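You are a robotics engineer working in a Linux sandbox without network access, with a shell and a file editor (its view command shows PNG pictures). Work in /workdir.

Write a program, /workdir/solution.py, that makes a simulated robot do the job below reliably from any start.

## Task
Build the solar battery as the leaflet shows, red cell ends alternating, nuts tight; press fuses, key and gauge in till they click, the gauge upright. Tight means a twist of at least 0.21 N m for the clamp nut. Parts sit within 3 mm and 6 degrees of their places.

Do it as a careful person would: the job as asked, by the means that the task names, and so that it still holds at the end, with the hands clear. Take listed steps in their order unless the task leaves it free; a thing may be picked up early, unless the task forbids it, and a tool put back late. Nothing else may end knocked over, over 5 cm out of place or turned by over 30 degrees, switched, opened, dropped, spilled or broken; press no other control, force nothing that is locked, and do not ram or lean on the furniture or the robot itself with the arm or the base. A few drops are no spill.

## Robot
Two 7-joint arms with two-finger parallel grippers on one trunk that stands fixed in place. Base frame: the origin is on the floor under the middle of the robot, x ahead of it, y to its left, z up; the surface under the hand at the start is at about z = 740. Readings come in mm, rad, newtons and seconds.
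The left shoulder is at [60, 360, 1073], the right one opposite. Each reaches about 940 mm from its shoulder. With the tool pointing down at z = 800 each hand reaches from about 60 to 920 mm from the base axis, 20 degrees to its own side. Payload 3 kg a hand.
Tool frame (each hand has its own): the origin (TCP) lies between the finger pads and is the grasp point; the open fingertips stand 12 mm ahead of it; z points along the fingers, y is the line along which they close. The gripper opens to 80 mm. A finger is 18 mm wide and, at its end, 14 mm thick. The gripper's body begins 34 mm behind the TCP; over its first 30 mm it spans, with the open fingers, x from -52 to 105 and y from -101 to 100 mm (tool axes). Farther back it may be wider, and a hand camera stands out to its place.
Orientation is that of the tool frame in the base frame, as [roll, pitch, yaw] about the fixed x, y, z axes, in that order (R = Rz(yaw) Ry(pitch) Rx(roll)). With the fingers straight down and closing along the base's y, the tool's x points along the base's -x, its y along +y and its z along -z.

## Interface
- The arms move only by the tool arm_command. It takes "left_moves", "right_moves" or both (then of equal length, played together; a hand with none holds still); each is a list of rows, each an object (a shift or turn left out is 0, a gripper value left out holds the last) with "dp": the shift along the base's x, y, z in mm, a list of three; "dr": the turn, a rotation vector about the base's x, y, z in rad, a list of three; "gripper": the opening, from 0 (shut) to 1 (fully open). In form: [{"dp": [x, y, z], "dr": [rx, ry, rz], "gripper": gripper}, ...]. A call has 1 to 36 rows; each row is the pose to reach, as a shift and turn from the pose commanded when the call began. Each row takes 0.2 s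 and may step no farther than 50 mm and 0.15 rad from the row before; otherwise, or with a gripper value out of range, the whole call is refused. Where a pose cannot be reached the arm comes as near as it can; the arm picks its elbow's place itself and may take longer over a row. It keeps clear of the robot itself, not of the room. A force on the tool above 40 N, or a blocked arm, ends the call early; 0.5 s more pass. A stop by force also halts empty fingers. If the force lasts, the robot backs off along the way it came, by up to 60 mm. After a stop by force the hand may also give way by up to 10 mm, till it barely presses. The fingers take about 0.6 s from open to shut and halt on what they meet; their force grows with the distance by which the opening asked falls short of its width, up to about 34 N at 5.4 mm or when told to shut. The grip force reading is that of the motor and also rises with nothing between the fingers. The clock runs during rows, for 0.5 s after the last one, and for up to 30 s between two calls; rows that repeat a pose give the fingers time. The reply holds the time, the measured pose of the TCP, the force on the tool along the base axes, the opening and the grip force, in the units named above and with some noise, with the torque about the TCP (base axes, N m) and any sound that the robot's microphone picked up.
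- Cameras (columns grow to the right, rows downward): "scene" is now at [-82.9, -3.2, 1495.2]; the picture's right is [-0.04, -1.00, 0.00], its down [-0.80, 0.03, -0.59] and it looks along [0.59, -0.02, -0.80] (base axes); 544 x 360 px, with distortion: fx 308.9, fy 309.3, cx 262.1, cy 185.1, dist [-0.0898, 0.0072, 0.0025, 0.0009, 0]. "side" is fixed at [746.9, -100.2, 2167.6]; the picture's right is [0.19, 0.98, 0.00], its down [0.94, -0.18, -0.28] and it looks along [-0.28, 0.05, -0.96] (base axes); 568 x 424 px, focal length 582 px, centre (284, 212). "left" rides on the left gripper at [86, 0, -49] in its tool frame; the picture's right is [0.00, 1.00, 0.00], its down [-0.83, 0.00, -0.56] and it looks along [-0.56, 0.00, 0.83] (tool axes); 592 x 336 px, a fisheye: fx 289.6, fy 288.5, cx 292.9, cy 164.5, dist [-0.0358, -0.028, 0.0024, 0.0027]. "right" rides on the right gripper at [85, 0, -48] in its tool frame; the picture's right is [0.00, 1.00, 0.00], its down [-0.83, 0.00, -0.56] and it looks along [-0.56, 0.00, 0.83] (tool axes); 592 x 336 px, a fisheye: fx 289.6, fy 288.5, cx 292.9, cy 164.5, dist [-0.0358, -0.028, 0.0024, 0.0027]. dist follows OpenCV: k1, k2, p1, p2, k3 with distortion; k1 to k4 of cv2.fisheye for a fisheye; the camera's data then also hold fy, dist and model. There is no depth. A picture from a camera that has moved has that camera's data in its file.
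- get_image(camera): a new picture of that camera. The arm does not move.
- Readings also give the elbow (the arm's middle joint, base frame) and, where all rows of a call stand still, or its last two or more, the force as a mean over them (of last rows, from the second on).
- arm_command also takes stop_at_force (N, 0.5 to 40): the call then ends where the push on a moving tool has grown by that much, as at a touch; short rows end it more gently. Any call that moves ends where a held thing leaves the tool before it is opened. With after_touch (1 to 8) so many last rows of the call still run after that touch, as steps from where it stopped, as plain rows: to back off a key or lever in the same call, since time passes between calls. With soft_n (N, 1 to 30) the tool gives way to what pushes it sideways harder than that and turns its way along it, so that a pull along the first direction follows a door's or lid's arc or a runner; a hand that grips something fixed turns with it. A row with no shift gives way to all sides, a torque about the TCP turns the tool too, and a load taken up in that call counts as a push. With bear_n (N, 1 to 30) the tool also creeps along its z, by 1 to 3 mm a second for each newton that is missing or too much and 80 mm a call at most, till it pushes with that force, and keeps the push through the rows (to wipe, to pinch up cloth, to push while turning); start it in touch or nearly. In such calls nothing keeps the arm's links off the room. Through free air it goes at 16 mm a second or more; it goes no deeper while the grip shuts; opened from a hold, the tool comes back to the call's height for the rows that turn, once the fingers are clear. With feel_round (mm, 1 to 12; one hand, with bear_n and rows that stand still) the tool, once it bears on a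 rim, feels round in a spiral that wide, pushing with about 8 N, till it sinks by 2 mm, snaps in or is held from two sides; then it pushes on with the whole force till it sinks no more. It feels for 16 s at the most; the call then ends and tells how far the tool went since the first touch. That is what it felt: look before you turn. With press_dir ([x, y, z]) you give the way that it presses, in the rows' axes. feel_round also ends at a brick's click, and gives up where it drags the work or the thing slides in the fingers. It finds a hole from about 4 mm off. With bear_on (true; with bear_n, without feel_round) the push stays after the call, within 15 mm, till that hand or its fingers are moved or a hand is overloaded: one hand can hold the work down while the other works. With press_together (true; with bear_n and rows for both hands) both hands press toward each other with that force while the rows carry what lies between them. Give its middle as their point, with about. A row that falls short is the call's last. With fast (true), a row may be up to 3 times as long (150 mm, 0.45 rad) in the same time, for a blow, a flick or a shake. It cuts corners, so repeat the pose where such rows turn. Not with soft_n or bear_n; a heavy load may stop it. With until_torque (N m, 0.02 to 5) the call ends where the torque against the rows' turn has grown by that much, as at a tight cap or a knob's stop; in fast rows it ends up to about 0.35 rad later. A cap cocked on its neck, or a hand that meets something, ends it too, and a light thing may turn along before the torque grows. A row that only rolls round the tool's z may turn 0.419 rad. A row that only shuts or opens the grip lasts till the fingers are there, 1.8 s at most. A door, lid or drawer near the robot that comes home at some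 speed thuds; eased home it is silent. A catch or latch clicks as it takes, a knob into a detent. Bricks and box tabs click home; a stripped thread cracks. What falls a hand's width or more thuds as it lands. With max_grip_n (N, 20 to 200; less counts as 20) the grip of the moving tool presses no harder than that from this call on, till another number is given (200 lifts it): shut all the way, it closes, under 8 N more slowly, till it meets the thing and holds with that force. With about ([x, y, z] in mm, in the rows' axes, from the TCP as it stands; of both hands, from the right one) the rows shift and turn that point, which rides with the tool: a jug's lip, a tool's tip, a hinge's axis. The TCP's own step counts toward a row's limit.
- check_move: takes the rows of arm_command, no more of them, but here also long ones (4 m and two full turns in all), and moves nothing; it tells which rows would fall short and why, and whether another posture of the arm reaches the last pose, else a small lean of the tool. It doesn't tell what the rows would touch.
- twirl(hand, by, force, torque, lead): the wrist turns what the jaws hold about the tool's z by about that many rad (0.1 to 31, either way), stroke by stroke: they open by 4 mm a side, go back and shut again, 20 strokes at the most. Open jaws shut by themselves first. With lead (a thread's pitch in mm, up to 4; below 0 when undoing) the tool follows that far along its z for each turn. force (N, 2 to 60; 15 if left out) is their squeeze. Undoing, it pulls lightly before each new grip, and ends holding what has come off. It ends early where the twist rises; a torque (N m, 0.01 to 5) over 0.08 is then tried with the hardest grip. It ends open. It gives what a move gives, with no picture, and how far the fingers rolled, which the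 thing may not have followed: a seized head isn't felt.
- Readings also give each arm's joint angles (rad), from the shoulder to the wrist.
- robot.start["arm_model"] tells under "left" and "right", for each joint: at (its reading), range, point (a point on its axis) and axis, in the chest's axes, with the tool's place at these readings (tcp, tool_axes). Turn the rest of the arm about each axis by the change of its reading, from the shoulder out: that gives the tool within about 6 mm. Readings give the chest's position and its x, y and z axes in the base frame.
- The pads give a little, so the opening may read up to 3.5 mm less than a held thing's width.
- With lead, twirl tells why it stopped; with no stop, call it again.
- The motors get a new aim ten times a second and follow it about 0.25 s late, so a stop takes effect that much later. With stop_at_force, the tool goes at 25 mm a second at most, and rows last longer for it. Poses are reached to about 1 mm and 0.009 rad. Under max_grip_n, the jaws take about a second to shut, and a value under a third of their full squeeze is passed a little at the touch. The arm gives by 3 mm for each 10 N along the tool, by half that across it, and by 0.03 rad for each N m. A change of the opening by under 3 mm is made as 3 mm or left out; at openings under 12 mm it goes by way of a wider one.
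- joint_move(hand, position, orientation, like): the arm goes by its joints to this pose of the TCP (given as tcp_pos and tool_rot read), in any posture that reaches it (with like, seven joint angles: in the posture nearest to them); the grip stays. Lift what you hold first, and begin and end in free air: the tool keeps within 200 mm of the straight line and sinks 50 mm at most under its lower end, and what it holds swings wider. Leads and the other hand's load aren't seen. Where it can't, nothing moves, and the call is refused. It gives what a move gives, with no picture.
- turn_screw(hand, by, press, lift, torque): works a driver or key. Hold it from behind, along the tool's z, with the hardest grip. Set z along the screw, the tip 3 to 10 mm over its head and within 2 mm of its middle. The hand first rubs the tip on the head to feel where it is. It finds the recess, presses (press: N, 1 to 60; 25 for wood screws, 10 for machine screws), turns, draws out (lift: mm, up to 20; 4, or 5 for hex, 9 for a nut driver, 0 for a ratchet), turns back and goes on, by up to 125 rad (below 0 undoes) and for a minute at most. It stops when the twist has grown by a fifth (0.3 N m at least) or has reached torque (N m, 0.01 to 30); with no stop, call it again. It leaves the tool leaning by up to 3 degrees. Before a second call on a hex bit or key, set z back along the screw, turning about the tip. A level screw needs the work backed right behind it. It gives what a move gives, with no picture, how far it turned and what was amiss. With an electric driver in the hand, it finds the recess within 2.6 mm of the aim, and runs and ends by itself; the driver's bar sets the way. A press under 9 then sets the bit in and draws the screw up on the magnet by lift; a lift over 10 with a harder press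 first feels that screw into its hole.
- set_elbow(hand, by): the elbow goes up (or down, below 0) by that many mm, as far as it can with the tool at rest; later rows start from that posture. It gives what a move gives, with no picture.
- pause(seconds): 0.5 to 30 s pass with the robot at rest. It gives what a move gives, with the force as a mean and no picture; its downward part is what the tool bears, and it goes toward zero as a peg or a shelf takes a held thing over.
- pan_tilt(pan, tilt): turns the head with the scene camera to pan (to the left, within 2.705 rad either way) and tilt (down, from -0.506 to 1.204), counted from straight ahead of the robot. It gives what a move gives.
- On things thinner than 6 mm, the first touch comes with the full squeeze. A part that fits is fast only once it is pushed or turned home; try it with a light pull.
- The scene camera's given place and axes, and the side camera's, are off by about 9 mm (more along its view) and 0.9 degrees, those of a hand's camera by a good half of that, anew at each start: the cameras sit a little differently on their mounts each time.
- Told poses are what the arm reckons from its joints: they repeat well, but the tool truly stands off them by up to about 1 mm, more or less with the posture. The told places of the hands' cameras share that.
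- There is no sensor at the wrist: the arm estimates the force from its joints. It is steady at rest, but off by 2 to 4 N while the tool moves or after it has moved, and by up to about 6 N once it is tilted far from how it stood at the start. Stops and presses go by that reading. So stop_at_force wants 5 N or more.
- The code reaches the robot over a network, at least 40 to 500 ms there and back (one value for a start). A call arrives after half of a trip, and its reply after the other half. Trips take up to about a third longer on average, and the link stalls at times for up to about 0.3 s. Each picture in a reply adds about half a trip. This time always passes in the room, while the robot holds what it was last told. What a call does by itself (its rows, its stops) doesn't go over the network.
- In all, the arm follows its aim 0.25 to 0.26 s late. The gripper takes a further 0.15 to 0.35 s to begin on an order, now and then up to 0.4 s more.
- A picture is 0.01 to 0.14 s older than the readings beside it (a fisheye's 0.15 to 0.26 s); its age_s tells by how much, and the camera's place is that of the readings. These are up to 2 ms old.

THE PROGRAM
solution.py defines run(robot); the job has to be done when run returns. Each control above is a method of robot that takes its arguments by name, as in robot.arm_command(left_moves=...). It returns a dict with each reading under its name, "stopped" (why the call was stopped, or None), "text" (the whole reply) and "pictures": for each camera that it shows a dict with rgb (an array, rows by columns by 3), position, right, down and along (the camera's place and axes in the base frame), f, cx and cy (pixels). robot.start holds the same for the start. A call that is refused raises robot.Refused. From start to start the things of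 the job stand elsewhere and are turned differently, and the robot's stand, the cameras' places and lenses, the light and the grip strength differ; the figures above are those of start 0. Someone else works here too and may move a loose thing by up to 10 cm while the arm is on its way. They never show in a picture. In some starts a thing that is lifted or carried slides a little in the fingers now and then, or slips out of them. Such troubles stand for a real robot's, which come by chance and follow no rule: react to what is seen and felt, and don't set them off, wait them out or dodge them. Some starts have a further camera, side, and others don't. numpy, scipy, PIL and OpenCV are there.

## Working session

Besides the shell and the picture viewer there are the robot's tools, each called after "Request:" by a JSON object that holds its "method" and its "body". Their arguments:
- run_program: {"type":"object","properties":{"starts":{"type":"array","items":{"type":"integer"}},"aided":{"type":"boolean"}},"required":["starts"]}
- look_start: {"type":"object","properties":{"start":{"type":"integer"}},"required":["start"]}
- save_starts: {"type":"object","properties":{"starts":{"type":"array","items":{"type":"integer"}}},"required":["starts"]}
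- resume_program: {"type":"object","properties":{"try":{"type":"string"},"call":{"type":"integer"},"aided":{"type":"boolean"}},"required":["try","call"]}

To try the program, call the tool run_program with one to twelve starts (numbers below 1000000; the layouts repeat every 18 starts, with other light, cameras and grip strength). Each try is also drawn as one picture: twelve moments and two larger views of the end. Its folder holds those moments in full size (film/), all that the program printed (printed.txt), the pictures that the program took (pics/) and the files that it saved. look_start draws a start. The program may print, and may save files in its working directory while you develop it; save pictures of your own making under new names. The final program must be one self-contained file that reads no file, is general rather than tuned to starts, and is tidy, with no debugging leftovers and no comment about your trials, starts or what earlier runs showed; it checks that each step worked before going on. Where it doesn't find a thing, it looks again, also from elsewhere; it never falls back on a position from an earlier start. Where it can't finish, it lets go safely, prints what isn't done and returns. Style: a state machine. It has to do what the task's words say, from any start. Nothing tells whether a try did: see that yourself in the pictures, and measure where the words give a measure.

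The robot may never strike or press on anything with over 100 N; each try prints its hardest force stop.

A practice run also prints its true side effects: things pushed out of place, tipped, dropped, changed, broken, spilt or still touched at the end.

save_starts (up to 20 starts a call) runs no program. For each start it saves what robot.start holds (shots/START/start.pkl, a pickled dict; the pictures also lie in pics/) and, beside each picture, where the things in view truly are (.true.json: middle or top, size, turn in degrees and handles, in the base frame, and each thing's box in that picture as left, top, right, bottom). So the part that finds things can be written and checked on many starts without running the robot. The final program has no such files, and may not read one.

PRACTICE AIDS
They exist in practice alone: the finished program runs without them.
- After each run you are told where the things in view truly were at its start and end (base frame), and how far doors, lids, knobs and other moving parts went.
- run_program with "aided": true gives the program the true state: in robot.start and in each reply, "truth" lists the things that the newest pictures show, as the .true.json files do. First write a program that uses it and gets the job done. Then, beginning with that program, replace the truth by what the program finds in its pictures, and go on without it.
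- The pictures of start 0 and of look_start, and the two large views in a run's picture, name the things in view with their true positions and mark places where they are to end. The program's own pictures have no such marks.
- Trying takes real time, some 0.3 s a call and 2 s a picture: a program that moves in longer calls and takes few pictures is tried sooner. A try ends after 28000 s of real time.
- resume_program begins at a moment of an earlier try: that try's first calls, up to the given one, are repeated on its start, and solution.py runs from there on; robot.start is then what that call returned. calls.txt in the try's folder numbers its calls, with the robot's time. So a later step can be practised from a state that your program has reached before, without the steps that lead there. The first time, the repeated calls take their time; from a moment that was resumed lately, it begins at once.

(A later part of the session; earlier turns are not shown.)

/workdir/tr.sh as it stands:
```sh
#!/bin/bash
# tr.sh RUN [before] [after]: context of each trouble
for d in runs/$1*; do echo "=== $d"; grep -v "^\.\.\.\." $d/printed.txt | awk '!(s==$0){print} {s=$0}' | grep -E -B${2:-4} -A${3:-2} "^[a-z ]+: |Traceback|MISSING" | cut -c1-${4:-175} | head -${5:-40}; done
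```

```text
truly, at the end (base frame, mm): battery cell middle [619.0, 128.0, 806.0], turned -90.0 degrees; battery cell middle [620.0, 171.0, 806.0], turned 90.0 degrees; battery cell middle [620.0, 216.0, 806.0], turned -90.0 degrees; battery cell middle [620.0, 83.0, 806.0], turned 90.0 degrees; insulating plate middle [620.0, 150.0, 785.0], turned 89.0 degrees; copper link middle [634.0, 106.0, 865.0], turned -90.0 degrees; insulating plate middle [620.0, 194.0, 785.0], turned 90.0 degrees; copper link middle [635.0, 194.0, 865.0], turned 90.0 degrees; insulating plate middle [620.0, 106.0, 785.0], turned -90.0 degrees; copper link middle [604.0, 149.0, 865.0], turned -90.0 degrees; red terminal middle [604.0, 217.0, 877.0], turned 5.0 degrees; black terminal middle [605.0, 83.0, 877.0], turned -173.0 degrees; pressure plate middle [620.0, 149.0, 881.0], turned -90.0 degrees; clamp nut middle [620.0, 40.0, 896.0], turned 165.0 degrees; clamp nut middle [620.0, 260.0, 896.0], turned 82.0 degrees; red fuse middle [540.0, 248.0, 777.0], turned -90.0 degrees
  sight 613 [ 0.2 -0.2 -0.7] [-0.  0. -0.] 0.74 
    sight 615 [ 0.  -0.4  0.1] [ 0.1 -0.1 -0. ] 0.73 
    sight 618 [-0.4  0.2  0.6] [ 0.1 -0.   0. ] 0.71 
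    in hand 620 [-0.1  0.  -0. ] slid [-0. -0.] -0.0 0.04 0.72 -0.0 
    in hand 626 [ 0.3 -0.   0. ] slid [0.  0.2] 0.4 0.24 0.68 0.05 
    case [-0.18  0.5  -0.56] 0.75 187
    in hand 628 [ 0.2 -0.1  0. ] slid [0.  0.1] 0.5 0.13 0.68 0.02 
    case [-0.18  0.59 -0.08] 0.72 380
    sunk [-0.59 -0.26  8.54] [ 1.8 -1.5  2.7]
      [631] twirl: fingers rolled: 16.93 | strokes: 6
    twirl False [-1.2  -0.6   2.52]
      [633] twirl: fingers rolled: 16.232 | strokes: 6
    twirl False [-1.3  -0.2  -2.38]
      [635] twirl: fingers rolled: 5.061 | strokes: 4 | stopped: the twist at the wrist rose to the torque asked for
    twirl True [-1.3   0.   -1.48]
    case [-0.66 -0.25  0.91] 0.52 701
    check [-0.85 -0.46  0.26] [ 0.2  0.9 -0. ] 0.69
the battery is built
............................................................................................................................................................................................................................................................................................................................................................................................................................................................................................................................................................................................................................................................................................................................................................................................................................................................................................................................................................................................................................................................................................................................................................................................................................................................................................................................................................................................................................................................................................................................................................
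calls 642 cpu 70 done 20 troubles [('link', 1), ('pressure plate', 1)]

start 23: the program ran to its end; ended at 793 s after 421 calls; force stops 0; side effects: none; picture: runs/016_start23/film.png
truly, at the start (base frame, mm): battery cell middle [566.0, 379.0, 798.0], turned -122.0 degrees; battery cell middle [358.0, 354.0, 798.0], turned 60.0 degrees; battery cell middle [723.0, 554.0, 798.0], turned -124.0 degrees; battery cell middle [502.0, 548.0, 798.0], turned -58.0 degrees; insulating plate middle [449.0, 448.0, 782.0], turned -81.0 degrees; copper link middle [445.0, -217.0, 749.0], turned 111.0 degrees; insulating plate middle [455.0, 404.0, 782.0], turned -81.0 degrees; copper link middle [516.0, -324.0, 749.0], turned 128.0 degrees; insulating plate middle [462.0, 359.0, 782.0], turned -81.0 degrees; copper link middle [516.0, -133.0, 749.0], turned -130.0 degrees; red terminal middle [640.0, 103.0, 761.0], turned -24.0 degrees; black terminal middle [528.0, -70.0, 761.0], turned -39.0 degrees; pressure plate middle [361.0, 139.0, 746.0], turned -102.0 degrees; clamp nut middle [333.0, -139.0, 748.0], turned -84.0 degrees; clamp nut middle [672.0, -201.0, 748.0], turned -23.0 degrees; red fuse middle [460.0, -65.0, 744.0], turned -31.0 degrees
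truly, at the end (base frame, mm): battery cell middle [566.0, 379.0, 798.0], turned -122.0 degrees; battery cell middle [358.0, 354.0, 798.0], turned 60.0 degrees; battery cell middle [723.0, 554.0, 798.0], turned -124.0 degrees; battery cell middle [502.0, 548.0, 798.0], turned -58.0 degrees; insulating plate middle [449.0, 448.0, 782.0], turned -81.0 degrees; copper link middle [439.0, -220.0, 749.0], turned 118.0 degrees; insulating plate middle [455.0, 404.0, 782.0], turned -81.0 degrees; copper link middle [521.0, -328.0, 749.0], turned 128.0 degrees; insulating plate middle [462.0, 359.0, 782.0], turned -81.0 degrees; copper link middle [516.0, -133.0, 749.0], turned -130.0 degrees; red terminal middle [640.0, 103.0, 761.0], turned -24.0 degrees; black terminal middle [528.0, -70.0, 761.0], turned -39.0 degrees; pressure plate middle [361.0, 139.0, 746.0], turned -102.0 degrees; clamp nut middle [333.0, -139.0, 748.0], turned -84.0 degrees; clamp nut middle [672.0, -201.0, 748.0], turned -23.0 degrees; red fuse middle [496.0, 234.0, 777.0], turned -93.0 degrees

    felt [-0.3   5.32 12.83] [1.9 1.  0.9]
gauge: it does not go in
    in hand 398 [-0.1  0.  -0. ] slid [-1. -2.] -2.3 2.26 0.52 0.13 
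    sight 405 [-0.5  0.2  0. ] [ 0.1  0.8 -2.1] 0.66 
@405 gauge at [ 420. -100.  753.] left w38 p[ 0.  0. 28.] z[ 0.  0. -1.] to [490.  49. 758.] yaw 0.0 cpu 64
    sight 409 [ 0.6 -0.7 -2.2] [ 0.1  0.1 -2.2] 0.8 
    sight 411 [ 0.2 -0.2 -0.6] [ 0.1  0.  -1.5] 0.69 
    sight 414 [-0.4  0.4  1. ] [ 0.1  0.2 -0. ] 0.55 
    in hand 416 [-0.1  0.2 -0. ] slid [-0. -2.] -0.0 2.04 0.48 0.19 
      [418] arm_command: heard: thud | stopped in row 10 (left hand): the held thing left the tool
gauge: the left arm was stopped: stopped in row 10 (left hand): the held thing left the tool; the commanded pose is now the measured one
not done: gauge, insulating plate, insulating plate, insulating plate, cell, cell, cell, cell, link, link, link, red terminal, black terminal, pressure plate, nut, nut
............................................................................................................................................................................................................................................................................................................................................................................................................................................................................................................................................................................................................................................................................................................................................................................................................................................................................................................................................................................................................................................................................................................................................................................................................................................................................................................................................................................................................................................................................................................................................................
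calls 421 cpu 65 done 4 troubles [('red fuse', 1), ('gauge', 8)]

start 26: the program ran to its end; ended at 1503 s after 611 calls; force stops 0; side effects: none; picture: runs/016_start26/film.png
truly, at the start (base frame, mm): battery cell middle [679.0, 59.0, 798.0], turned -175.0 degrees; battery cell middle [552.0, 315.0, 798.0], turned 86.0 degrees; battery cell middle [326.0, 391.0, 798.0], turned 67.0 degrees; battery cell middle [638.0, 536.0, 798.0], turned -97.0 degrees; insulating plate middle [416.0, 481.0, 782.0], turned -80.0 degrees; copper link middle [431.0, -67.0, 749.0], turned -107.0 degrees; insulating plate middle [424.0, 437.0, 782.0], turned -80.0 degrees; copper link middle [759.0, -161.0, 749.0], turned 126.0 degrees; insulating plate middle [432.0, 393.0, 782.0], turned -80.0 degrees; copper link middle [388.0, -284.0, 749.0], turned -132.0 degrees; red terminal middle [386.0, -30.0, 761.0], turned 26.0 degrees; black terminal middle [402.0, -212.0, 761.0], turned -10.0 degrees; pressure plate middle [345.0, 186.0, 746.0], turned -93.0 degrees; clamp nut middle [336.0, -33.0, 748.0], turned -94.0 degrees; clamp nut middle [434.0, -359.0, 748.0], turned 120.0 degrees; red fuse middle [449.0, -289.0, 744.0], turned -96.0 degrees
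truly, at the end (base frame, mm): battery cell middle [569.0, 172.0, 806.0], turned 90.0 degrees; battery cell middle [570.0, 128.0, 806.0], turned -90.0 degrees; battery cell middle [570.0, 83.0, 806.0], turned 90.0 degrees; battery cell middle [571.0, 216.0, 806.0], turned -90.0 degrees; insulating plate middle [570.0, 194.0, 785.0], turned -90.0 degrees; copper link middle [585.0, 193.0, 865.0], turned -90.0 degrees; insulating plate middle [570.0, 150.0, 785.0], turned 90.0 degrees; copper link middle [585.0, 105.0, 865.0], turned 90.0 degrees; insulating plate middle [570.0, 105.0, 785.0], turned 90.0 degrees; copper link middle [555.0, 149.0, 865.0], turned -90.0 degrees; red terminal middle [556.0, 216.0, 877.0], turned 26.0 degrees; black terminal middle [555.0, 83.0, 877.0], turned -10.0 degrees; pressure plate middle [570.0, 149.0, 881.0], turned -90.0 degrees; clamp nut middle [570.0, 260.0, 896.0], turned -115.0 degrees; clamp nut middle [570.0, 40.0, 896.0], turned 97.0 degrees; red fuse middle [490.0, 248.0, 777.0], turned 90.0 degrees
 0. -1.] to [570.  40. 887.] yaw 0.0 cpu 66
    sight 584 [ 0.6 -0.  -0.9] [0.  0.1 0. ] 0.77 
    sight 586 [-0.2 -0.2  0.7] [ 0.  0. -0.] 0.73 
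    sight 589 [-0.4 -0.1  0.4] [ 0.1 -0.  -0. ] 0.71 
    in hand 591 [ 0. -0. -0.] slid [-0. -0.] -0.4 0.08 0.73 0.0 
    in hand 595 [ 0.  -0.2  0. ] slid [-0.  0.] 0.1 0.08 0.71 0.01 
    case [ 0.48  0.37 -0.27] 0.8 221
    in hand 597 [-0. -0. -0.] slid [ 0. -0.] -0.1 0.02 0.73 0.0 
    case [ 0.39  0.3  -0.06] 0.83 452
    sunk [-0.43 -0.28  8.61] [0.8 1.2 0.2]
      [600] twirl: fingers rolled: 17.279 | strokes: 7
    twirl False [-0.9 -0.2  3.1]
      [602] twirl: fingers rolled: 16.232 | strokes: 6
    twirl False [-1.   0.2 -3.2]
      [604] twirl: fingers rolled: 4.625 | strokes: 4 | stopped: the twist at the wrist rose to the torque asked for
    twirl True [-1.2 -0.5 -0.5]
    case [ 0.2  -0.85  0.81] 0.57 640
    check [-0.42 -0.38  0.25] [-0.1  0.5 -0. ] 0.72
the battery is built
............................................................................................................................................................................................................................................................................................................................................................................................................................................................................................................................................................................................................................................................................................................................................................................................................................................................................................................................................................................................................................................................................................................................................................................................................................................................................................................................................................................................................................................................................................................................................................
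calls 611 cpu 67 done 20 troubles [('key', 1)]

start 29: the program ran to its end; ended at 1415 s after 618 calls; force stops 0; side effects: none; picture: runs/016_start29/film.png
truly, at the start (base frame, mm): battery cell middle [627.0, 479.0, 798.0], turned -175.0 degrees; battery cell middle [369.0, 360.0, 798.0], turned 148.0 degrees; battery cell middle [445.0, 627.0, 798.0], turned 154.0 degrees; battery cell middle [614.0, 328.0, 798.0], turned 85.0 degrees; insulating plate middle [463.0, 523.0, 782.0], turned -90.0 degrees; copper link middle [337.0, -48.0, 749.0], turned 18.0 degrees; insulating plate middle [463.0, 478.0, 782.0], turned -90.0 degrees; copper link middle [452.0, -186.0, 749.0], turned -44.0 degrees; insulating plate middle [463.0, 433.0, 782.0], turned -90.0 degrees; copper link middle [269.0, -251.0, 749.0], turned -90.0 degrees; red terminal middle [434.0, -26.0, 761.0], turned -93.0 degrees; black terminal middle [424.0, -121.0, 761.0], turned -151.0 degrees; pressure plate middle [342.0, 128.0, 746.0], turned 92.0 degrees; clamp nut middle [509.0, -292.0, 748.0], turned -163.0 degrees; clamp nut middle [572.0, -281.0, 748.0], turned -43.0 degrees; red fuse middle [342.0, -124.0, 744.0], turned 176.0 degrees
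truly, at the end (base frame, mm): battery cell middle [519.0, 129.0, 806.0], turned -90.0 degrees; battery cell middle [520.0, 85.0, 806.0], turned 90.0 degrees; battery cell middle [520.0, 173.0, 806.0], turned 90.0 degrees; battery cell middle [520.0, 217.0, 806.0], turned -90.0 degrees; insulating plate middle [520.0, 194.0, 785.0], turned -90.0 degrees; copper link middle [535.0, 195.0, 865.0], turned 90.0 degrees; insulating plate middle [519.0, 151.0, 785.0], turned -91.0 degrees; copper link middle [505.0, 150.0, 865.0], turned -91.0 degrees; insulating plate middle [519.0, 107.0, 785.0], turned -90.0 degrees; copper link middle [535.0, 106.0, 865.0], turned -91.0 degrees; red terminal middle [504.0, 217.0, 877.0], turned -93.0 degrees; black terminal middle [505.0, 85.0, 877.0], turned -152.0 degrees; pressure plate middle [520.0, 151.0, 881.0], turned -90.0 degrees; clamp nut middle [519.0, 41.0, 896.0], turned 174.0 degrees; clamp nut middle [520.0, 261.0, 896.0], turned -65.0 degrees; red fuse middle [440.0, 249.0, 777.0], turned -91.0 degrees
[520.  40. 887.] yaw -0.0 cpu 67
    sight 592 [ 0.1 -0.3  0.3] [ 0. -0.  0.] 0.72 
    sight 594 [ 0.1 -0.1 -0.2] [ 0.1 -0.   0. ] 0.74 
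    sight 597 [ 0.   0.  -0.1] [ 0.2 -0.1 -0. ] 0.71 
    in hand 599 [-0.1 -0.  -0. ] slid [-0. -0.] -0.1 0.03 0.7 0.0 
    in hand 602 [-0.1 -0.  -0. ] slid [ 0.4 -0.6] 2.3 0.82 0.7 -0.03 
    case [1.03 1.36 0.37] 0.68 149
    in hand 604 [ 0.  -0.1  0. ] slid [ 0.9 -0.9] 4.4 1.39 0.66 -0.1 
    case [ 0.77  1.29 -0.11] 0.64 336
    sunk [-0.17  0.57  7.98] [ 0.5 -0.9 -1.2]
      [607] twirl: fingers rolled: 16.755 | strokes: 6
    twirl False [-0.2   0.1   2.35]
      [609] twirl: fingers rolled: 15.882 | strokes: 6
    twirl False [-0.5  -0.5  -2.05]
      [611] twirl: fingers rolled: 5.166 | strokes: 4 | stopped: the twist at the wrist rose to the torque asked for
    twirl True [-0.3  -0.3  -1.35]
    case [ 0.28 -0.3   1.73] 0.5 617
    check [ 0.61  1.13 -1.5 ] [-1.4 -0.7  0. ] 0.57
the battery is built
............................................................................................................................................................................................................................................................................................................................................................................................................................................................................................................................................................................................................................................................................................................................................................................................................................................................................................................................................................................................................................................................................................................................................................................................................................................................................................................................................................................................................................................................................................................................................................
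calls 618 cpu 68 done 20 troubles []

start 31: the program ran to its end; ended at 1273 s after 642 calls; force stops 0; side effects: none; picture: runs/016_start31/film.png
truly, at the start (base frame, mm): battery cell middle [560.0, 222.0, 798.0], turned 113.0 degrees; battery cell middle [376.0, 405.0, 798.0], turned 155.0 degrees; battery cell middle [501.0, 355.0, 798.0], turned 25.0 degrees; battery cell middle [643.0, 363.0, 798.0], turned 105.0 degrees; insulating plate middle [347.0, 311.0, 782.0], turned -66.0 degrees; copper link middle [328.0, -323.0, 749.0], turned -110.0 degrees; insulating plate middle [365.0, 270.0, 782.0], turned -66.0 degrees; copper link middle [267.0, -163.0, 749.0], turned 90.0 degrees; insulating plate middle [384.0, 229.0, 782.0], turned -66.0 degrees; copper link middle [357.0, -234.0, 749.0], turned 62.0 degrees; red terminal middle [695.0, -294.0, 761.0], turned -21.0 degrees; black terminal middle [489.0, -287.0, 761.0], turned 34.0 degrees; pressure plate middle [314.0, 17.0, 746.0], turned -81.0 degrees; clamp nut middle [759.0, -190.0, 748.0], turned -68.0 degrees; clamp nut middle [342.0, -400.0, 748.0], turned 93.0 degrees; red fuse middle [477.0, -186.0, 744.0], turned 90.0 degrees
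truly, at the end (base frame, mm): battery cell middle [519.0, 23.0, 806.0], turned 90.0 degrees; battery cell middle [520.0, -66.0, 806.0], turned 90.0 degrees; battery cell middle [520.0, 67.0, 806.0], turned -90.0 degrees; battery cell middle [519.0, -21.0, 806.0], turned -90.0 degrees; insulating plate middle [519.0, -44.0, 785.0], turned -90.0 degrees; copper link middle [535.0, -44.0, 865.0], turned -90.0 degrees; insulating plate middle [520.0, 0.0, 785.0], turned -90.0 degrees; copper link middle [535.0, 45.0, 865.0], turned 90.0 degrees; insulating plate middle [520.0, 44.0, 785.0], turned -90.0 degrees; copper link middle [505.0, 0.0, 865.0], turned 90.0 degrees; red terminal middle [505.0, 66.0, 877.0], turned -21.0 degrees; black terminal middle [504.0, -66.0, 877.0], turned 33.0 degrees; pressure plate middle [520.0, 0.0, 881.0], turned -90.0 degrees; clamp nut middle [520.0, 110.0, 896.0], turned -96.0 degrees; clamp nut middle [520.0, -110.0, 896.0], turned 73.0 degrees; red fuse middle [440.0, 98.0, 777.0], turned -90.0 degrees
887.] yaw 0.0 cpu 69
    sight 616 [ 1.2 -0.1 -0.2] [-0.   0.   0.2] 0.73 
    sight 618 [-0.3  0.   0.8] [-0.1  0.   0.1] 0.73 
    sight 621 [-0.   0.1  0. ] [-0.1 -0.   0.1] 0.72 
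    in hand 623 [-0.1  0.2 -0. ] slid [-0.  -0.1] -0.2 0.11 0.67 0.01 
    in hand 626 [-0.2  0.2 -0. ] slid [ 0.  -0.2] -0.3 0.21 0.66 0.02 
    case [ 0.45  0.42 -0.18] 0.72 180
    in hand 628 [-0.  -0.1 -0. ] slid [ 0.8 -1.2] 5.1 1.59 0.65 -0.07 
    case [ 0.19  0.43 -0.02] 0.73 368
    sunk [ 0.   -0.3   8.31] [ 0.2 -1.5  1.1]
      [631] twirl: fingers rolled: 16.93 | strokes: 6
    twirl False [-0.8   0.2   2.78]
      [633] twirl: fingers rolled: 15.882 | strokes: 6
    twirl False [-1.    0.4  -2.62]
      [635] twirl: fingers rolled: 5.166 | strokes: 4 | stopped: the twist at the wrist rose to the torque asked for
    twirl True [-1.   -0.3  -0.92]
    case [-0.03 -0.4   0.7 ] 0.52 696
    check [-0.8  -0.19  0.3 ] [-0.2  2.1 -0. ] 0.69
the battery is built
............................................................................................................................................................................................................................................................................................................................................................................................................................................................................................................................................................................................................................................................................................................................................................................................................................................................................................................................................................................................................................................................................................................................................................................................................................................................................................................................................................................................................................................................................................................................................................
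calls 642 cpu 70 done 20 troubles []

start 32: the program ran to its end; ended at 1777 s after 657 calls; force stops 0; side effects: none; picture: runs/016_start32/film.png
truly, at the start (base frame, mm): battery cell middle [721.0, 144.0, 798.0], turned -21.0 degrees; battery cell middle [676.0, 328.0, 798.0], turned 146.0 degrees; battery cell middle [751.0, 418.0, 798.0], turned -63.0 degrees; battery cell middle [495.0, 467.0, 798.0], turned 59.0 degrees; insulating plate middle [495.0, 369.0, 782.0], turned -75.0 degrees; copper link middle [572.0, -187.0, 749.0], turned -149.0 degrees; insulating plate middle [507.0, 325.0, 782.0], turned -75.0 degrees; copper link middle [707.0, -317.0, 749.0], turned -26.0 degrees; insulating plate middle [519.0, 282.0, 782.0], turned -75.0 degrees; copper link middle [541.0, -98.0, 749.0], turned 113.0 degrees; red terminal middle [367.0, 98.0, 761.0], turned -91.0 degrees; black terminal middle [379.0, -325.0, 761.0], turned 152.0 degrees; pressure plate middle [427.0, 66.0, 746.0], turned -90.0 degrees; clamp nut middle [567.0, -251.0, 748.0], turned 23.0 degrees; clamp nut middle [470.0, -127.0, 748.0], turned 149.0 degrees; red fuse middle [517.0, -327.0, 744.0], turned 175.0 degrees
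truly, at the end (base frame, mm): battery cell middle [618.0, 33.0, 806.0], turned 90.0 degrees; battery cell middle [619.0, 122.0, 806.0], turned 90.0 degrees; battery cell middle [618.0, 77.0, 806.0], turned -90.0 degrees; battery cell middle [619.0, 166.0, 806.0], turned -90.0 degrees; insulating plate middle [618.0, 55.0, 785.0], turned -90.0 degrees; copper link middle [635.0, 143.0, 865.0], turned -90.0 degrees; insulating plate middle [619.0, 143.0, 785.0], turned 89.0 degrees; copper link middle [605.0, 100.0, 865.0], turned 88.0 degrees; insulating plate middle [618.0, 99.0, 785.0], turned -91.0 degrees; copper link middle [634.0, 55.0, 865.0], turned 90.0 degrees; red terminal middle [605.0, 166.0, 877.0], turned -92.0 degrees; black terminal middle [604.0, 33.0, 877.0], turned -31.0 degrees; pressure plate middle [618.0, 100.0, 881.0], turned -91.0 degrees; clamp nut middle [617.0, -11.0, 896.0], turned -3.0 degrees; clamp nut middle [619.0, 209.0, 896.0], turned 125.0 degrees; red fuse middle [539.0, 197.0, 777.0], turned 90.0 degrees
0.77 
    sight 633 [ 0.5 -0.1 -0.5] [ 0.1 -0.2 -0.2] 0.74 
    in hand 635 [-0.   0.1 -0. ] slid [-0. -0.] -0.3 0.07 0.69 0.01 
    in hand 639 [-0.2 -0.1 -0. ] slid [-0.  -0.1] -0.2 0.1 0.73 0.02 
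    case [-0.32  0.94  0.07] 0.75 184
    in hand 641 [-0.1  0.  -0. ] slid [ 0.9 -1.1] 5.1 1.57 0.74 -0.09 
    case [-0.22  0.62  0.44] 0.76 399
    sunk [ 0.17 -0.02  7.56] [ 0.4 -0.7  2.9]
      [644] twirl: fingers rolled: 17.279 | strokes: 7
    twirl False [-0.1  -0.1   3.11]
      [646] twirl: fingers rolled: 16.232 | strokes: 6
    twirl False [-0.4  -0.4  -1.89]
      [648] twirl: fingers rolled: 11.502 | strokes: 7
    twirl False [-1.9  -1.   -0.19]
      [650] twirl: fingers rolled: 5.934 | strokes: 7 | stopped: the twist at the wrist rose to the torque asked for
    twirl True [-1.9  -1.2   0.31]
    case [-1.   -1.47  1.48] 0.52 686
    check [-0.55  0.88 -1.36] [-0.5  1.3 -0. ] 0.67
the battery is built
............................................................................................................................................................................................................................................................................................................................................................................................................................................................................................................................................................................................................................................................................................................................................................................................................................................................................................................................................................................................................................................................................................................................................................................................................................................................................................................................................................................................................................................................................................................................................................
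calls 657 cpu 78 done 20 troubles [('link', 1), ('pressure plate', 1)]

start 33: the program ran to its end; ended at 1571 s after 603 calls; force stops 0; side effects: none; picture: runs/016_start33/film.png
truly, at the start (base frame, mm): battery cell middle [461.0, 344.0, 798.0], turned 41.0 degrees; battery cell middle [413.0, 424.0, 798.0], turned 171.0 degrees; battery cell middle [650.0, 230.0, 798.0], turned -85.0 degrees; battery cell middle [573.0, 309.0, 798.0], turned -166.0 degrees; insulating plate middle [460.0, 215.0, 782.0], turned -84.0 degrees; copper link middle [308.0, -16.0, 749.0], turned -174.0 degrees; insulating plate middle [465.0, 171.0, 782.0], turned -84.0 degrees; copper link middle [609.0, -84.0, 749.0], turned 51.0 degrees; insulating plate middle [470.0, 126.0, 782.0], turned -84.0 degrees; copper link middle [677.0, -479.0, 749.0], turned 4.0 degrees; red terminal middle [279.0, -96.0, 761.0], turned -47.0 degrees; black terminal middle [335.0, -243.0, 761.0], turned 141.0 degrees; pressure plate middle [294.0, 180.0, 746.0], turned -80.0 degrees; clamp nut middle [334.0, -469.0, 748.0], turned 127.0 degrees; clamp nut middle [631.0, -212.0, 748.0], turned -143.0 degrees; red fuse middle [411.0, -264.0, 744.0], turned 47.0 degrees
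truly, at the end (base frame, mm): battery cell middle [519.0, -116.0, 806.0], turned 90.0 degrees; battery cell middle [519.0, -28.0, 806.0], turned 90.0 degrees; battery cell middle [519.0, -72.0, 806.0], turned -90.0 degrees; battery cell middle [520.0, 16.0, 806.0], turned -91.0 degrees; insulating plate middle [519.0, -50.0, 785.0], turned -90.0 degrees; copper link middle [535.0, -7.0, 865.0], turned -90.0 degrees; insulating plate middle [520.0, -7.0, 785.0], turned -90.0 degrees; copper link middle [535.0, -94.0, 865.0], turned 90.0 degrees; insulating plate middle [519.0, -94.0, 785.0], turned -90.0 degrees; copper link middle [505.0, -51.0, 865.0], turned 90.0 degrees; red terminal middle [505.0, 16.0, 877.0], turned -47.0 degrees; black terminal middle [505.0, -116.0, 877.0], turned -159.0 degrees; pressure plate middle [519.0, -51.0, 881.0], turned -90.0 degrees; clamp nut middle [518.0, -160.0, 896.0], turned 106.0 degrees; clamp nut middle [520.0, 60.0, 896.0], turned -163.0 degrees; red fuse middle [440.0, 48.0, 777.0], turned -91.0 degrees
.] to [ 521. -160.  887.] yaw 0.0 cpu 65
    sight 577 [0.5 0.3 0.6] [-0.  0.  0.] 0.73 
    sight 579 [-0.6 -0.2  0.9] [ 0.  -0.1  0. ] 0.72 
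    sight 582 [-0.2 -0.1  0.1] [ 0.1 -0.1  0. ] 0.72 
    in hand 584 [0.1 0.1 0. ] slid [0. 0.] -0.2 0.09 0.7 -0.0 
    in hand 587 [ 0.1 -0.2  0. ] slid [-0.   0.1] 0.3 0.13 0.68 0.02 
    case [-0.14  0.72  1.01] 0.7 236
    in hand 589 [-0.1  0.1 -0. ] slid [ 0.3 -0.9] 4.1 1.09 0.7 -0.09 
    case [-0.13  0.73  0.82] 0.74 484
    sunk [0.17 0.07 8.01] [-1.8 -0.9  1.1]
      [592] twirl: fingers rolled: 16.93 | strokes: 6
    twirl False [-1.6   0.2   2.83]
      [594] twirl: fingers rolled: 15.882 | strokes: 6
    twirl False [-1.8   0.3  -2.17]
      [596] twirl: fingers rolled: 11.554 | strokes: 8 | stopped: the twist at the wrist rose to the torque asked for
    twirl True [-2.3  -0.7  -0.27]
    case [-0.76 -0.44  1.23] 0.5 724
    check [-0.64 -0.26 -0.17] [-0.4 -0.1  0. ] 0.67
the battery is built
............................................................................................................................................................................................................................................................................................................................................................................................................................................................................................................................................................................................................................................................................................................................................................................................................................................................................................................................................................................................................................................................................................................................................................................................................................................................................................................................................................................................................................................................................................................................................................
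calls 603 cpu 66 done 20 troubles []

start 34: the program ran to its end; ended at 1351 s after 596 calls; force stops 0; side effects: none; picture: runs/016_start34/film.png
truly, at the start (base frame, mm): battery cell middle [856.0, 448.0, 798.0], turned 18.0 degrees; battery cell middle [661.0, 461.0, 798.0], turned 147.0 degrees; battery cell middle [674.0, 237.0, 798.0], turned -100.0 degrees; battery cell middle [690.0, 313.0, 798.0], turned 166.0 degrees; insulating plate middle [566.0, 349.0, 782.0], turned -94.0 degrees; copper link middle [510.0, -416.0, 749.0], turned 25.0 degrees; insulating plate middle [562.0, 304.0, 782.0], turned -94.0 degrees; copper link middle [587.0, -319.0, 749.0], turned 142.0 degrees; insulating plate middle [559.0, 259.0, 782.0], turned -94.0 degrees; copper link middle [495.0, -220.0, 749.0], turned 64.0 degrees; red terminal middle [760.0, -145.0, 761.0], turned 36.0 degrees; black terminal middle [635.0, -146.0, 761.0], turned -51.0 degrees; pressure plate middle [463.0, 317.0, 746.0], turned -85.0 degrees; clamp nut middle [684.0, -407.0, 748.0], turned 31.0 degrees; clamp nut middle [507.0, -344.0, 748.0], turned -51.0 degrees; red fuse middle [763.0, -20.0, 744.0], turned -48.0 degrees
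truly, at the end (base frame, mm): battery cell middle [670.0, -16.0, 806.0], turned 90.0 degrees; battery cell middle [670.0, 73.0, 806.0], turned 90.0 degrees; battery cell middle [669.0, 117.0, 806.0], turned -90.0 degrees; battery cell middle [670.0, 28.0, 806.0], turned -90.0 degrees; insulating plate middle [670.0, 50.0, 785.0], turned -90.0 degrees; copper link middle [685.0, 6.0, 865.0], turned 90.0 degrees; insulating plate middle [670.0, 94.0, 785.0], turned 90.0 degrees; copper link middle [685.0, 94.0, 865.0], turned -90.0 degrees; insulating plate middle [670.0, 6.0, 785.0], turned -90.0 degrees; copper link middle [655.0, 50.0, 865.0], turned 90.0 degrees; red terminal middle [654.0, 117.0, 877.0], turned 36.0 degrees; black terminal middle [655.0, -17.0, 877.0], turned -52.0 degrees; pressure plate middle [670.0, 50.0, 881.0], turned -90.0 degrees; clamp nut middle [670.0, 160.0, 896.0], turned 12.0 degrees; clamp nut middle [670.0, -60.0, 896.0], turned -74.0 degrees; red fuse middle [590.0, 148.0, 777.0], turned -90.0 degrees
] to [670. -60. 887.] yaw 0.0 cpu 68
    sight 567 [ 0.2  0.1 -0.7] [ 0. -0.  0.] 0.78 
    sight 569 [-0.4  0.   0.9] [ 0.2 -0.  -0. ] 0.76 
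    sight 572 [ 0.4  0.  -0.4] [ 0.1 -0.2 -0.2] 0.74 
    in hand 574 [-0.1 -0.2 -0. ] slid [ 0.  -0.1] -0.2 0.08 0.71 0.02 
    in hand 578 [-0.1 -0.  -0. ] slid [-0. -0.] 0.2 0.06 0.7 0.02 
    case [ 0.33  0.34 -0.16] 0.82 185
    in hand 580 [0. 0. 0.] slid [0. 0.] 0.2 0.04 0.7 0.0 
    case [0.16 0.22 0.13] 0.81 374
    sunk [0.16 0.07 7.7 ] [ 0.4 -0.9 -1.7]
      [583] twirl: fingers rolled: 17.453 | strokes: 7
    twirl False [-0.2  -0.4   1.65]
      [585] twirl: fingers rolled: 16.232 | strokes: 6
    twirl False [ 0.1   0.1  -3.45]
      [587] twirl: fingers rolled: 4.433 | strokes: 4 | stopped: the twist at the wrist rose to the torque asked for
    twirl True [-0.1  -0.2  -1.35]
    case [ 0.08 -0.41  0.47] 0.54 516
    check [-0.29 -0.09  0.16] [ 0.2  0.4 -0. ] 0.7
the battery is built
............................................................................................................................................................................................................................................................................................................................................................................................................................................................................................................................................................................................................................................................................................................................................................................................................................................................................................................................................................................................................................................................................................................................................................................................................................................................................................................................................................................................................................................................................................................................................................
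calls 596 cpu 69 done 20 troubles [('key', 1)]

start 35: the program ran to its end; ended at 1162 s after 611 calls; force stops 0; side effects: none; picture: runs/016_start35/film.png
truly, at the start (base frame, mm): battery cell middle [566.0, 475.0, 798.0], turned 120.0 degrees; battery cell middle [501.0, 214.0, 798.0], turned 93.0 degrees; battery cell middle [655.0, 265.0, 798.0], turned -125.0 degrees; battery cell middle [529.0, 406.0, 798.0], turned -172.0 degrees; insulating plate middle [358.0, 291.0, 782.0], turned -68.0 degrees; copper link middle [324.0, -292.0, 749.0], turned 98.0 degrees; insulating plate middle [375.0, 249.0, 782.0], turned -68.0 degrees; copper link middle [623.0, 51.0, 749.0], turned -131.0 degrees; insulating plate middle [393.0, 207.0, 782.0], turned -68.0 degrees; copper link middle [632.0, -211.0, 749.0], turned 98.0 degrees; red terminal middle [281.0, -158.0, 761.0], turned -139.0 degrees; black terminal middle [409.0, -364.0, 761.0], turned -15.0 degrees; pressure plate middle [305.0, 8.0, 746.0], turned -84.0 degrees; clamp nut middle [450.0, -448.0, 748.0], turned -8.0 degrees; clamp nut middle [627.0, -338.0, 748.0], turned 158.0 degrees; red fuse middle [318.0, -393.0, 744.0], turned -119.0 degrees
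truly, at the end (base frame, mm): battery cell middle [566.0, 475.0, 798.0], turned 120.0 degrees; battery cell middle [501.0, 214.0, 798.0], turned 93.0 degrees; battery cell middle [655.0, 265.0, 798.0], turned -125.0 degrees; battery cell middle [529.0, 406.0, 798.0], turned -172.0 degrees; insulating plate middle [358.0, 291.0, 782.0], turned -68.0 degrees; copper link middle [324.0, -292.0, 749.0], turned 98.0 degrees; insulating plate middle [375.0, 249.0, 782.0], turned -68.0 degrees; copper link middle [623.0, 51.0, 749.0], turned -131.0 degrees; insulating plate middle [393.0, 207.0, 782.0], turned -68.0 degrees; copper link middle [632.0, -211.0, 749.0], turned 98.0 degrees; red terminal middle [319.0, -199.0, 761.0], turned -135.0 degrees; black terminal middle [409.0, -364.0, 761.0], turned -15.0 degrees; pressure plate middle [305.0, 8.0, 746.0], turned -84.0 degrees; clamp nut middle [450.0, -448.0, 748.0], turned -8.0 degrees; clamp nut middle [627.0, -338.0, 748.0], turned 158.0 degrees; red fuse middle [440.0, 97.0, 777.0], turned 90.0 degrees
  0.4] 0.7 
    sight 575 [ 0.7 -0.3 -0.5] [-0.   0.  -0.1] 0.72 
    sight 578 [-0.6  0.4  1. ] [-0.2 -0.2 -0.4] 0.66 
    in hand 580 [-0.1  0.1 -0. ] slid [-0. -2.] 0.4 2.02 0.45 0.09 
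    in hand 583 [-0.   0.3 -0. ] slid [ 0.6 -2.1] 1.5 2.22 0.55 0.08 
    sight 590 [ 1.8 -0.4 -2. ] [-0.1  0.1 -0.5] 0.71 
@590 red terminal at [ 322. -201.  760.] left w12 p[ 0.  0. 35.] z[ 0.  0. -1.] to [ 320. -200.  740.] yaw -0.5 cpu 290
    sight 592 [-1.5  0.7 -0.5] [-0.1  0.1 -0.5] 0.73 
    sight 594 [-0.6  0.4  1.6] [-0.1  0.1 -0.3] 0.7 
    sight 597 [ 0.2  0.  -0.1] [ 0.  -0.2  0.5] 0.66 
    in hand 599 [0.  0.3 0. ] slid [-0.7 -0.3] -3.0 1.03 0.51 0.12 
    in hand 602 [0.  0.2 0. ] slid [ 0.1 -1.9] 0.8 1.88 0.55 0.14 
    sight 609 [ 0.5  0.3 -0.9] [ 0.  -0.1  0.1] 0.68 
not done: gauge, insulating plate, insulating plate, insulating plate, cell, cell, cell, cell, link, link, link, red terminal, black terminal, pressure plate, nut, nut
............................................................................................................................................................................................................................................................................................................................................................................................................................................................................................................................................................................................................................................................................................................................................................................................................................................................................................................................................................................................................................................................................................................................................................................................................................................................................................................................................................................................................................................................................................................................................................
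calls 611 cpu 290 done 4 troubles [('gauge', 2)]

start 36: the program ran to its end; ended at 1437 s after 682 calls; force stops 0; side effects: none; picture: runs/016_start36/film.png
truly, at the start (base frame, mm): battery cell middle [319.0, 203.0, 798.0], turned -23.0 degrees; battery cell middle [402.0, 362.0, 798.0], turned 139.0 degrees; battery cell middle [584.0, 258.0, 798.0], turned 74.0 degrees; battery cell middle [509.0, 181.0, 798.0], turned -58.0 degrees; insulating plate middle [417.0, 275.0, 782.0], turned -92.0 degrees; copper link middle [606.0, -7.0, 749.0], turned -133.0 degrees; insulating plate middle [415.0, 230.0, 782.0], turned -92.0 degrees; copper link middle [283.0, 52.0, 749.0], turned 96.0 degrees; insulating plate middle [413.0, 185.0, 782.0], turned -92.0 degrees; copper link middle [462.0, -184.0, 749.0], turned -8.0 degrees; red terminal middle [440.0, -258.0, 761.0], turned -73.0 degrees; black terminal middle [418.0, -328.0, 761.0], turned -132.0 degrees; pressure plate middle [342.0, 13.0, 746.0], turned -91.0 degrees; clamp nut middle [458.0, -466.0, 748.0], turned 126.0 degrees; clamp nut middle [684.0, -277.0, 748.0], turned -178.0 degrees; red fuse middle [583.0, -472.0, 744.0], turned 82.0 degrees
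truly, at the end (base frame, mm): battery cell middle [519.0, -22.0, 806.0], turned -90.0 degrees; battery cell middle [520.0, -65.0, 806.0], turned 90.0 degrees; battery cell middle [519.0, 23.0, 806.0], turned 90.0 degrees; battery cell middle [519.0, 66.0, 806.0], turned -90.0 degrees; insulating plate middle [520.0, 44.0, 785.0], turned -90.0 degrees; copper link middle [535.0, 44.0, 865.0], turned -90.0 degrees; insulating plate middle [520.0, 0.0, 785.0], turned 90.0 degrees; copper link middle [505.0, 0.0, 865.0], turned 90.0 degrees; insulating plate middle [519.0, -44.0, 785.0], turned -90.0 degrees; copper link middle [535.0, -44.0, 865.0], turned -91.0 degrees; red terminal middle [504.0, 66.0, 877.0], turned -74.0 degrees; black terminal middle [504.0, -66.0, 877.0], turned -132.0 degrees; pressure plate middle [520.0, 0.0, 881.0], turned -90.0 degrees; clamp nut middle [520.0, 110.0, 896.0], turned 104.0 degrees; clamp nut middle [520.0, -110.0, 896.0], turned 159.0 degrees; red fuse middle [440.0, 98.0, 777.0], turned 90.0 degrees
 ] slid [-0.  0.] 0.0 0.04 0.64 0.0 
    in hand 664 [-0.   0.1  0. ] slid [-0.  0.] 0.3 0.06 0.66 0.01 
    case [-0.07  1.    0.04] 0.66 193
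    in hand 666 [-0. -0. -0.] slid [ 0.3 -0.3] 2.1 0.56 0.63 0.08 
    case [-0.41  0.92 -0.28] 0.66 382
    sunk [-0.27  0.48 14.67] [-0.5 -1.4  1.2]
      [669] arm_command: the right went: [-0.8, 0.0, -5.9] | stopped in row 3 (right hand): it sank and bears again, or is held from two sides
    felt [-1.07  0.78  8.77] [ 0.4 -0.6  2. ]
      [671] twirl: fingers rolled: 16.93 | strokes: 6
    twirl False [-0.2  -0.2   2.19]
      [673] twirl: fingers rolled: 15.882 | strokes: 6
    twirl False [-0.5   0.6  -3.21]
      [675] twirl: fingers rolled: 5.166 | strokes: 5 | stopped: the twist at the wrist rose to the torque asked for
    twirl True [-0.2   0.1  -1.11]
    case [-0.51 -0.24  1.36] 0.47 722
    check [ 0.54  1.11 -1.56] [-1.2  0.5  0. ] 0.6
the battery is built
............................................................................................................................................................................................................................................................................................................................................................................................................................................................................................................................................................................................................................................................................................................................................................................................................................................................................................................................................................................................................................................................................................................................................................................................................................................................................................................................................................................................................................................................................................................................................................
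calls 682 cpu 78 done 20 troubles [('blue fuse', 1), ('yellow fuse', 1)]
```

```bash
cd /workdir; cp -r src old/src_run016; for k in 21 22 26 32 34 36; do ./tr.sh 016_start$k 3 2 150 14; done
```

```text
=== runs/016_start21
    case [-0.24 -0.03  0.08] 0.66 508
    check [-0.2  -0.21  0.7 ] [-0.3 -1.3 -0. ] 0.7
@479 pressure plate at [356. 195. 746.] left w54 p[ 0.  0. 14.] z[ 0.  0. -1.] to [570.  99. 875.] yaw -1.6 cpu 57
pressure plate: there is no way to the pressure plate
    FOUND pressure plate [356. 195. 747.] up [-0.  0.  1.] 0.98
@487 pressure plate at [356. 195. 747.] left w54 p[-0.  1. 15.] z[ 0.   -0.3  -0.96] to [570.  99. 875.] yaw 1.6 cpu 59
=== runs/016_start22
@456 link at [510. -32. 749.] left w15 p[ 0.  1. 19.] z[ 0.   -0.3  -0.96] to [635. 106. 855.] yaw -1.6 cpu 56
    sight 461 [-0.1 -0.3 -0.5] [ 0.   0.  -0.2] 0.9 
    sight 463 [0. 0. 0.] [0. 0. 0.] 0.45 NOT
link: the link is not where it was
    FOUND link [440. -30. 749.] up [0. 0. 1.] 0.82
@471 link at [440. -30. 749.] left w15 p[ 0.  0. 17.] z[ 0.  0. -1.] to [635. 106. 855.] yaw -1.6 cpu 57
--
    in hand 551 [-0. -0. -0.] slid [-0. -0.] -0.0 0.04 0.9 0.0 
    case [-0.27 -0.1   0.15] 0.59 217
      [552] arm_command: stopped in row 2 (right hand): the held thing left the tool
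pressure plate: the right arm was stopped: stopped in row 2 (right hand): the held thing left the tool; the commanded pose is now the measured one
    FOUND pressure plate [620. 150. 882.] up [-0.01 -0.    1.  ] 0.94
@561 pressure plate at [620. 150. 882.] left w54 p[ 0.  0. 14.] z[ 0.  0. -1.] to [620. 150. 875.] yaw -1.6 cpu 66
=== runs/016_start26
    in hand 186 [-0.   0.2 -0. ] slid [-0.7  0.3] -8.9 1.71 0.6 0.1 
    sight 188 [-0.4 -0.7 -0.8] [-1.3  0.3 -3. ] 0.61 
    sight 190 [-1.5 -0.3  2.5] [-0.6 -1.  -2.7] 0.64 
key: the left hand met something on its way to the key
    in hand 196 [-0.1  0.  -0. ] slid [-0.5  1.3] -5.7 1.39 0.58 0.1 
    sight 203 [0. 0. 0.] [0. 0. 0.] 0.31 NOT
=== runs/016_start32
@427 link at [540. -99. 749.] left w15 p[ 0.  0. 17.] z[ 0.  0. -1.] to [635. 144. 855.] yaw -1.6 cpu 62
    sight 432 [ 0.5  0.3 -0.1] [ 0.  -0.1 -0. ] 0.87 
    sight 434 [0. 0. 0.] [0. 0. 0.] 0.5 NOT
link: the link is not where it was
    FOUND link [535. -69. 749.] up [0. 0. 1.] 0.84
@445 link at [ 572. -187.  749.] left w15 p[ 0.  0. 17.] z[ 0.  0. -1.] to [635. 144. 855.] yaw -1.6 cpu 64
--
    sight 563 [ 0.1 -0.  -0.1] [-0.  -0.4 -0. ] 0.91 
    in hand 565 [ 0.   0.4 -0. ] slid [0. 0.] 0.0 0.04 0.86 0.0 
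      [566] arm_command: stopped in row 4 (left hand): the held thing left the tool
pressure plate: the left arm was stopped: stopped in row 4 (left hand): the held thing left the tool; the commanded pose is now the measured one
    FOUND pressure plate [427.  66. 746.] up [0. 0. 1.] 0.86
@575 pressure plate at [427.  66. 746.] right w54 p[ 0.  0. 14.] z[ 0.  0. -1.] to [620. 100. 875.] yaw 1.6 cpu 74
=== runs/016_start34
    sight 184 [ 0.2  0.  -0.3] [ 0.1 -0.1 -0.4] 0.67 
    in hand 188 [-0.2 -0.  -0. ] slid [-0.9  1.3] -2.2 1.54 0.7 0.05 
      [192] arm_command: heard: thud | stopped in row 9 (left hand): the held thing left the tool
key: the left arm was stopped: stopped in row 9 (left hand): the held thing left the tool; the commanded pose is now the measured one
    FOUND key [526.   1. 759.] up [-0.  0.  1.] 0.67
@202 key at [526.   1. 759.] right w9 p[ 0.  0. 34.] z[ 0.  0. -1.] to [590.   4. 756.] yaw 1.6 cpu 39
=== runs/016_start36
    case [0.19 0.56 0.52] 0.65 454
    check [ 0.34 -0.46 -0.45] [-0.9 -0.7 -0.3] 0.8
@81 blue fuse at [ 388. -248.  745.] right w29 p[-10.   0.  12.] z[0.99 0.   0.15] > w9 p[ 0.  0. 30.] z[ 0.  0. -1.] to [439.  51. 760.] yaw -1.6 cpu
blue fuse: there is no way to the blue fuse
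    FOUND blue fuse [ 388. -249.  744.] up [-1.   -0.01  0.01] 0.83
@92 blue fuse at [ 388. -249.  744.] left w29 p[-10.  -0.  12.] z[0.99 0.   0.15] > w29 p[ 0.  0. 35.] z[ 0.  0. -1.] to [439.  51. 760.] yaw 3.1 cpu 
--
    sight 135 [ 0.1 -0.3  0.3] [-0.2 -0.  -0.2] 0.95 
    sight 137 [ 0. -0. -0.] [-0. -0. -0.] 0.63 
    sight 140 [0. 0. 0.] [0. 0. 0.] 0.17 NOT
yellow fuse: the pressure plate is not where it was
    FOUND pressure plate [345. -62. 746.] up [0. 0. 1.] 0.82
@150 yellow fuse at [ 637. -397.  744.] right w29 p[-11.   0.  17.] z[0.96 0.   0.3 ] > w9 p[ 0.  0. 30.] z[ 0.  0. -1.] to [439.   5. 760.] yaw -1.6 
```

```bash
cd /workdir && grep -v '^\.\.\.\.' runs/016_start20/printed.txt | cut -c1-170 | head -48; cat lg.py
```

```text
    FOUND red fuse [ 327. -126.  751.] up [ 0.91  0.01 -0.41] 0.71
@41 red fuse at [ 327. -126.  751.] left w29 p[12.  0. 23.] z[-0.9  -0.    0.43] > w9 p[ 0. -1. 33.] z[-0.    0.43 -0.9 ] to [490.  48. 760.] yaw 1.6 cpu 27
    sight 43 [-0.5 -0.1 -0.7] [-0.   0.1 -0.3] 0.82 
    sight 45 [-0.3  0.1 -0.7] [ 0.1  0.6 -0.3] 0.8 
    sight 48 [ 0.4 -0.1  0.5] [-0.1  0.2  0.1] 0.73 
    in hand 50 [-0.1  0.3 -0. ] slid [ 0.9 -3.8] 7.9 4.0 0.44 0.21 SLID
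    in hand 54 [0.2 0.2 0. ] slid [-0.7  1.1] -5.4 1.6 0.44 0.14 
    sight 57 [ 0.4 -0.6  2.3] [ 0.1 -1.3 -1.6] 0.75 
    sight 59 [ 0.1 -0.7  0.1] [-1.3  0.1  0.9] 0.7 
    sight 62 [-0.3 -0.3 -0.1] [-0.8  0.1  0. ] 0.65 
    in hand 66 [0.1 0.1 0. ] slid [ 0.  -0.1] -0.3 0.11 0.76 0.01 
    in hand 72 [-0.  0. -0.] slid [-0.8  0.1] -2.4 0.91 0.71 0.01 
    case [-0.31  0.06  0.02] 0.77 223
    in hand 74 [0.1 0.1 0. ] slid [-2.6 -0.3] -9.3 3.16 0.72 -0.07 
    case [-0.67 -0.12 -0.29] 0.69 443
    sunk [ 1.1   0.03 10.56] [-1.3 -2.1  0. ]
      [77] arm_command: the right went: [-0.6, -1.4, -2.1] | stopped in row 3 (right hand): it sank and bears again, or is held from two sides
    felt [ 0.2  -1.37  4.36] [-1.3  0.8 -0.6]
      [79] arm_command: heard: snap
    pressed [ 0.3  -0.17 -0.24] [ 1.  -0.6  8.3]
    case [-0.11 -0.06  0.06] 0.7 383
    check [ 0.07  1.02 -0.68] [-1.6 -0.1  0.1] 0.9
@84 blue fuse at [425. -48. 744.] right w29 p[-11.   0.  16.] z[ 0.96  0.   -0.3 ] > w29 p[ 1.  0. 37.] z[-0.3  -0.   -0.96] to [490.   2. 760.] yaw -0.0 cpu 30
    sight 86 [ 0.  -0.2 -0.4] [ 0.   0.  -0.1] 0.78 
    sight 88 [-0.   0.1  0.2] [-0.   0.   0.1] 0.76 
blue fuse: the right hand met something on its way to the blue fuse
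    FOUND blue fuse [425. -48. 744.] up [-1.   -0.    0.01] 0.85
@99 blue fuse at [425. -48. 744.] right w29 p[-12.   0.  16.] z[ 0.9   0.   -0.43] > w29 p[ 1.  0. 38.] z[-0.43  0.   -0.9 ] to [490.   2. 760.] yaw 3.1 cpu 33
    sight 105 [ 0.3  0.2 -0.7] [ 0.   0.  -0.9] 0.8 
    sight 107 [-0.  0.  0.] [-0.  -0.   0.5] 0.81 
blue fuse: the right hand met something on its way to the blue fuse
    FOUND blue fuse [425. -48. 744.] up [-1.   -0.    0.02] 0.86
@117 blue fuse at [425. -48. 744.] right w29 p[-12.   0.  16.] z[ 0.9   0.   -0.43] > w29 p[ 1.  0. 38.] z[-0.43  0.   -0.9 ] to [490.   2. 760.] yaw 3.1 cpu 36
    sight 120 [ 0.1  0.2 -0.5] [ 0.   0.  -0.3] 0.81 
    sight 122 [-0.1 -0.   0.5] [-0.   0.   0.1] 0.78 
blue fuse: the right hand met something on its way to the blue fuse
    FOUND blue fuse [425. -48. 744.] up [-1.   -0.01  0.01] 0.85
@134 blue fuse at [425. -48. 744.] right w29 p[-12.   0.  16.] z[ 0.9   0.   -0.43] > w29 p[ 1.  0. 38.] z[-0.43  0.   -0.9 ] to [490.   2. 760.] yaw 3.1 cpu 39
    sight 137 [-0.   0.2 -0.3] [-0.   0.  -0.2] 0.79 
    sight 139 [-0.2 -0.1  0.4] [-0.   0.   0.7] 0.79 
blue fuse: the right hand met something on its way to the blue fuse
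    FOUND blue fuse [425. -48. 745.] up [-1.    0.01 -0.03] 0.84
@152 blue fuse at [425. -48. 745.] right w29 p[-12.   0.  16.] z[ 0.9   0.   -0.43] > w29 p[ 1.  0. 38.] z[-0.43  0.   -0.9 ] to [490.   2. 760.] yaw 3.1 cpu 42
    sight 158 [ 0.4  0.  -0.7] [ 0.  -0.  -0.3] 0.82 
    sight 160 [-0.1  0.2 -0. ] [-0.1 -0.1 -0.1] 0.82 
blue fuse: the right hand met something on its way to the blue fuse
    FOUND blue fuse [425. -48. 745.] up [-1.    0.   -0.01] 0.87
@170 blue fuse at [425. -48. 745.] right w29 p[-11.   0.  16.] z[ 0.96  0.   -0.3 ] > w29 p[ 1.  0. 37.] z[-0.3   0.   -0.96] to [490.   2. 760.] yaw 3.1 cpu 46
"""lg.py RUN from to : calls in brief"""
import sys,pickle,glob,numpy as np
np.set_printoptions(precision=2,suppress=True,linewidth=190)
d=pickle.load(open(glob.glob(f'runs/{sys.argv[1]}*/rec.pkl')[0],'rb')); L=d['log']
for n in range(int(sys.argv[2]),int(sys.argv[3])+1):
    if n-d['n0']>=len(L): break
    name,kw,r=L[n-d['n0']]
    if name=='get_image': print(n,'image',kw['camera']); continue
    h=kw.get('hand') or ('left' if 'left_moves' in kw else 'right'); rows=kw.get(h+'_moves',[])
    print(n,name[:5],h[0],f"t{r['time_s']}",len(rows),np.array(rows[-1]['dp']) if rows else '',rows[0].get('gripper','') if rows else '',{k:v for k,v in kw.items() if 'moves' not in k and k!='hand'} or '','->',r[h+'_tcp_pos'],r[h+'_tool_rot'] if len(sys.argv)>4 else '','F',r[h+'_contact_force'],'w',r[h+'_grip_width'],r[h+'_grip_force'],(r['stopped'] or '')[:20])
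```

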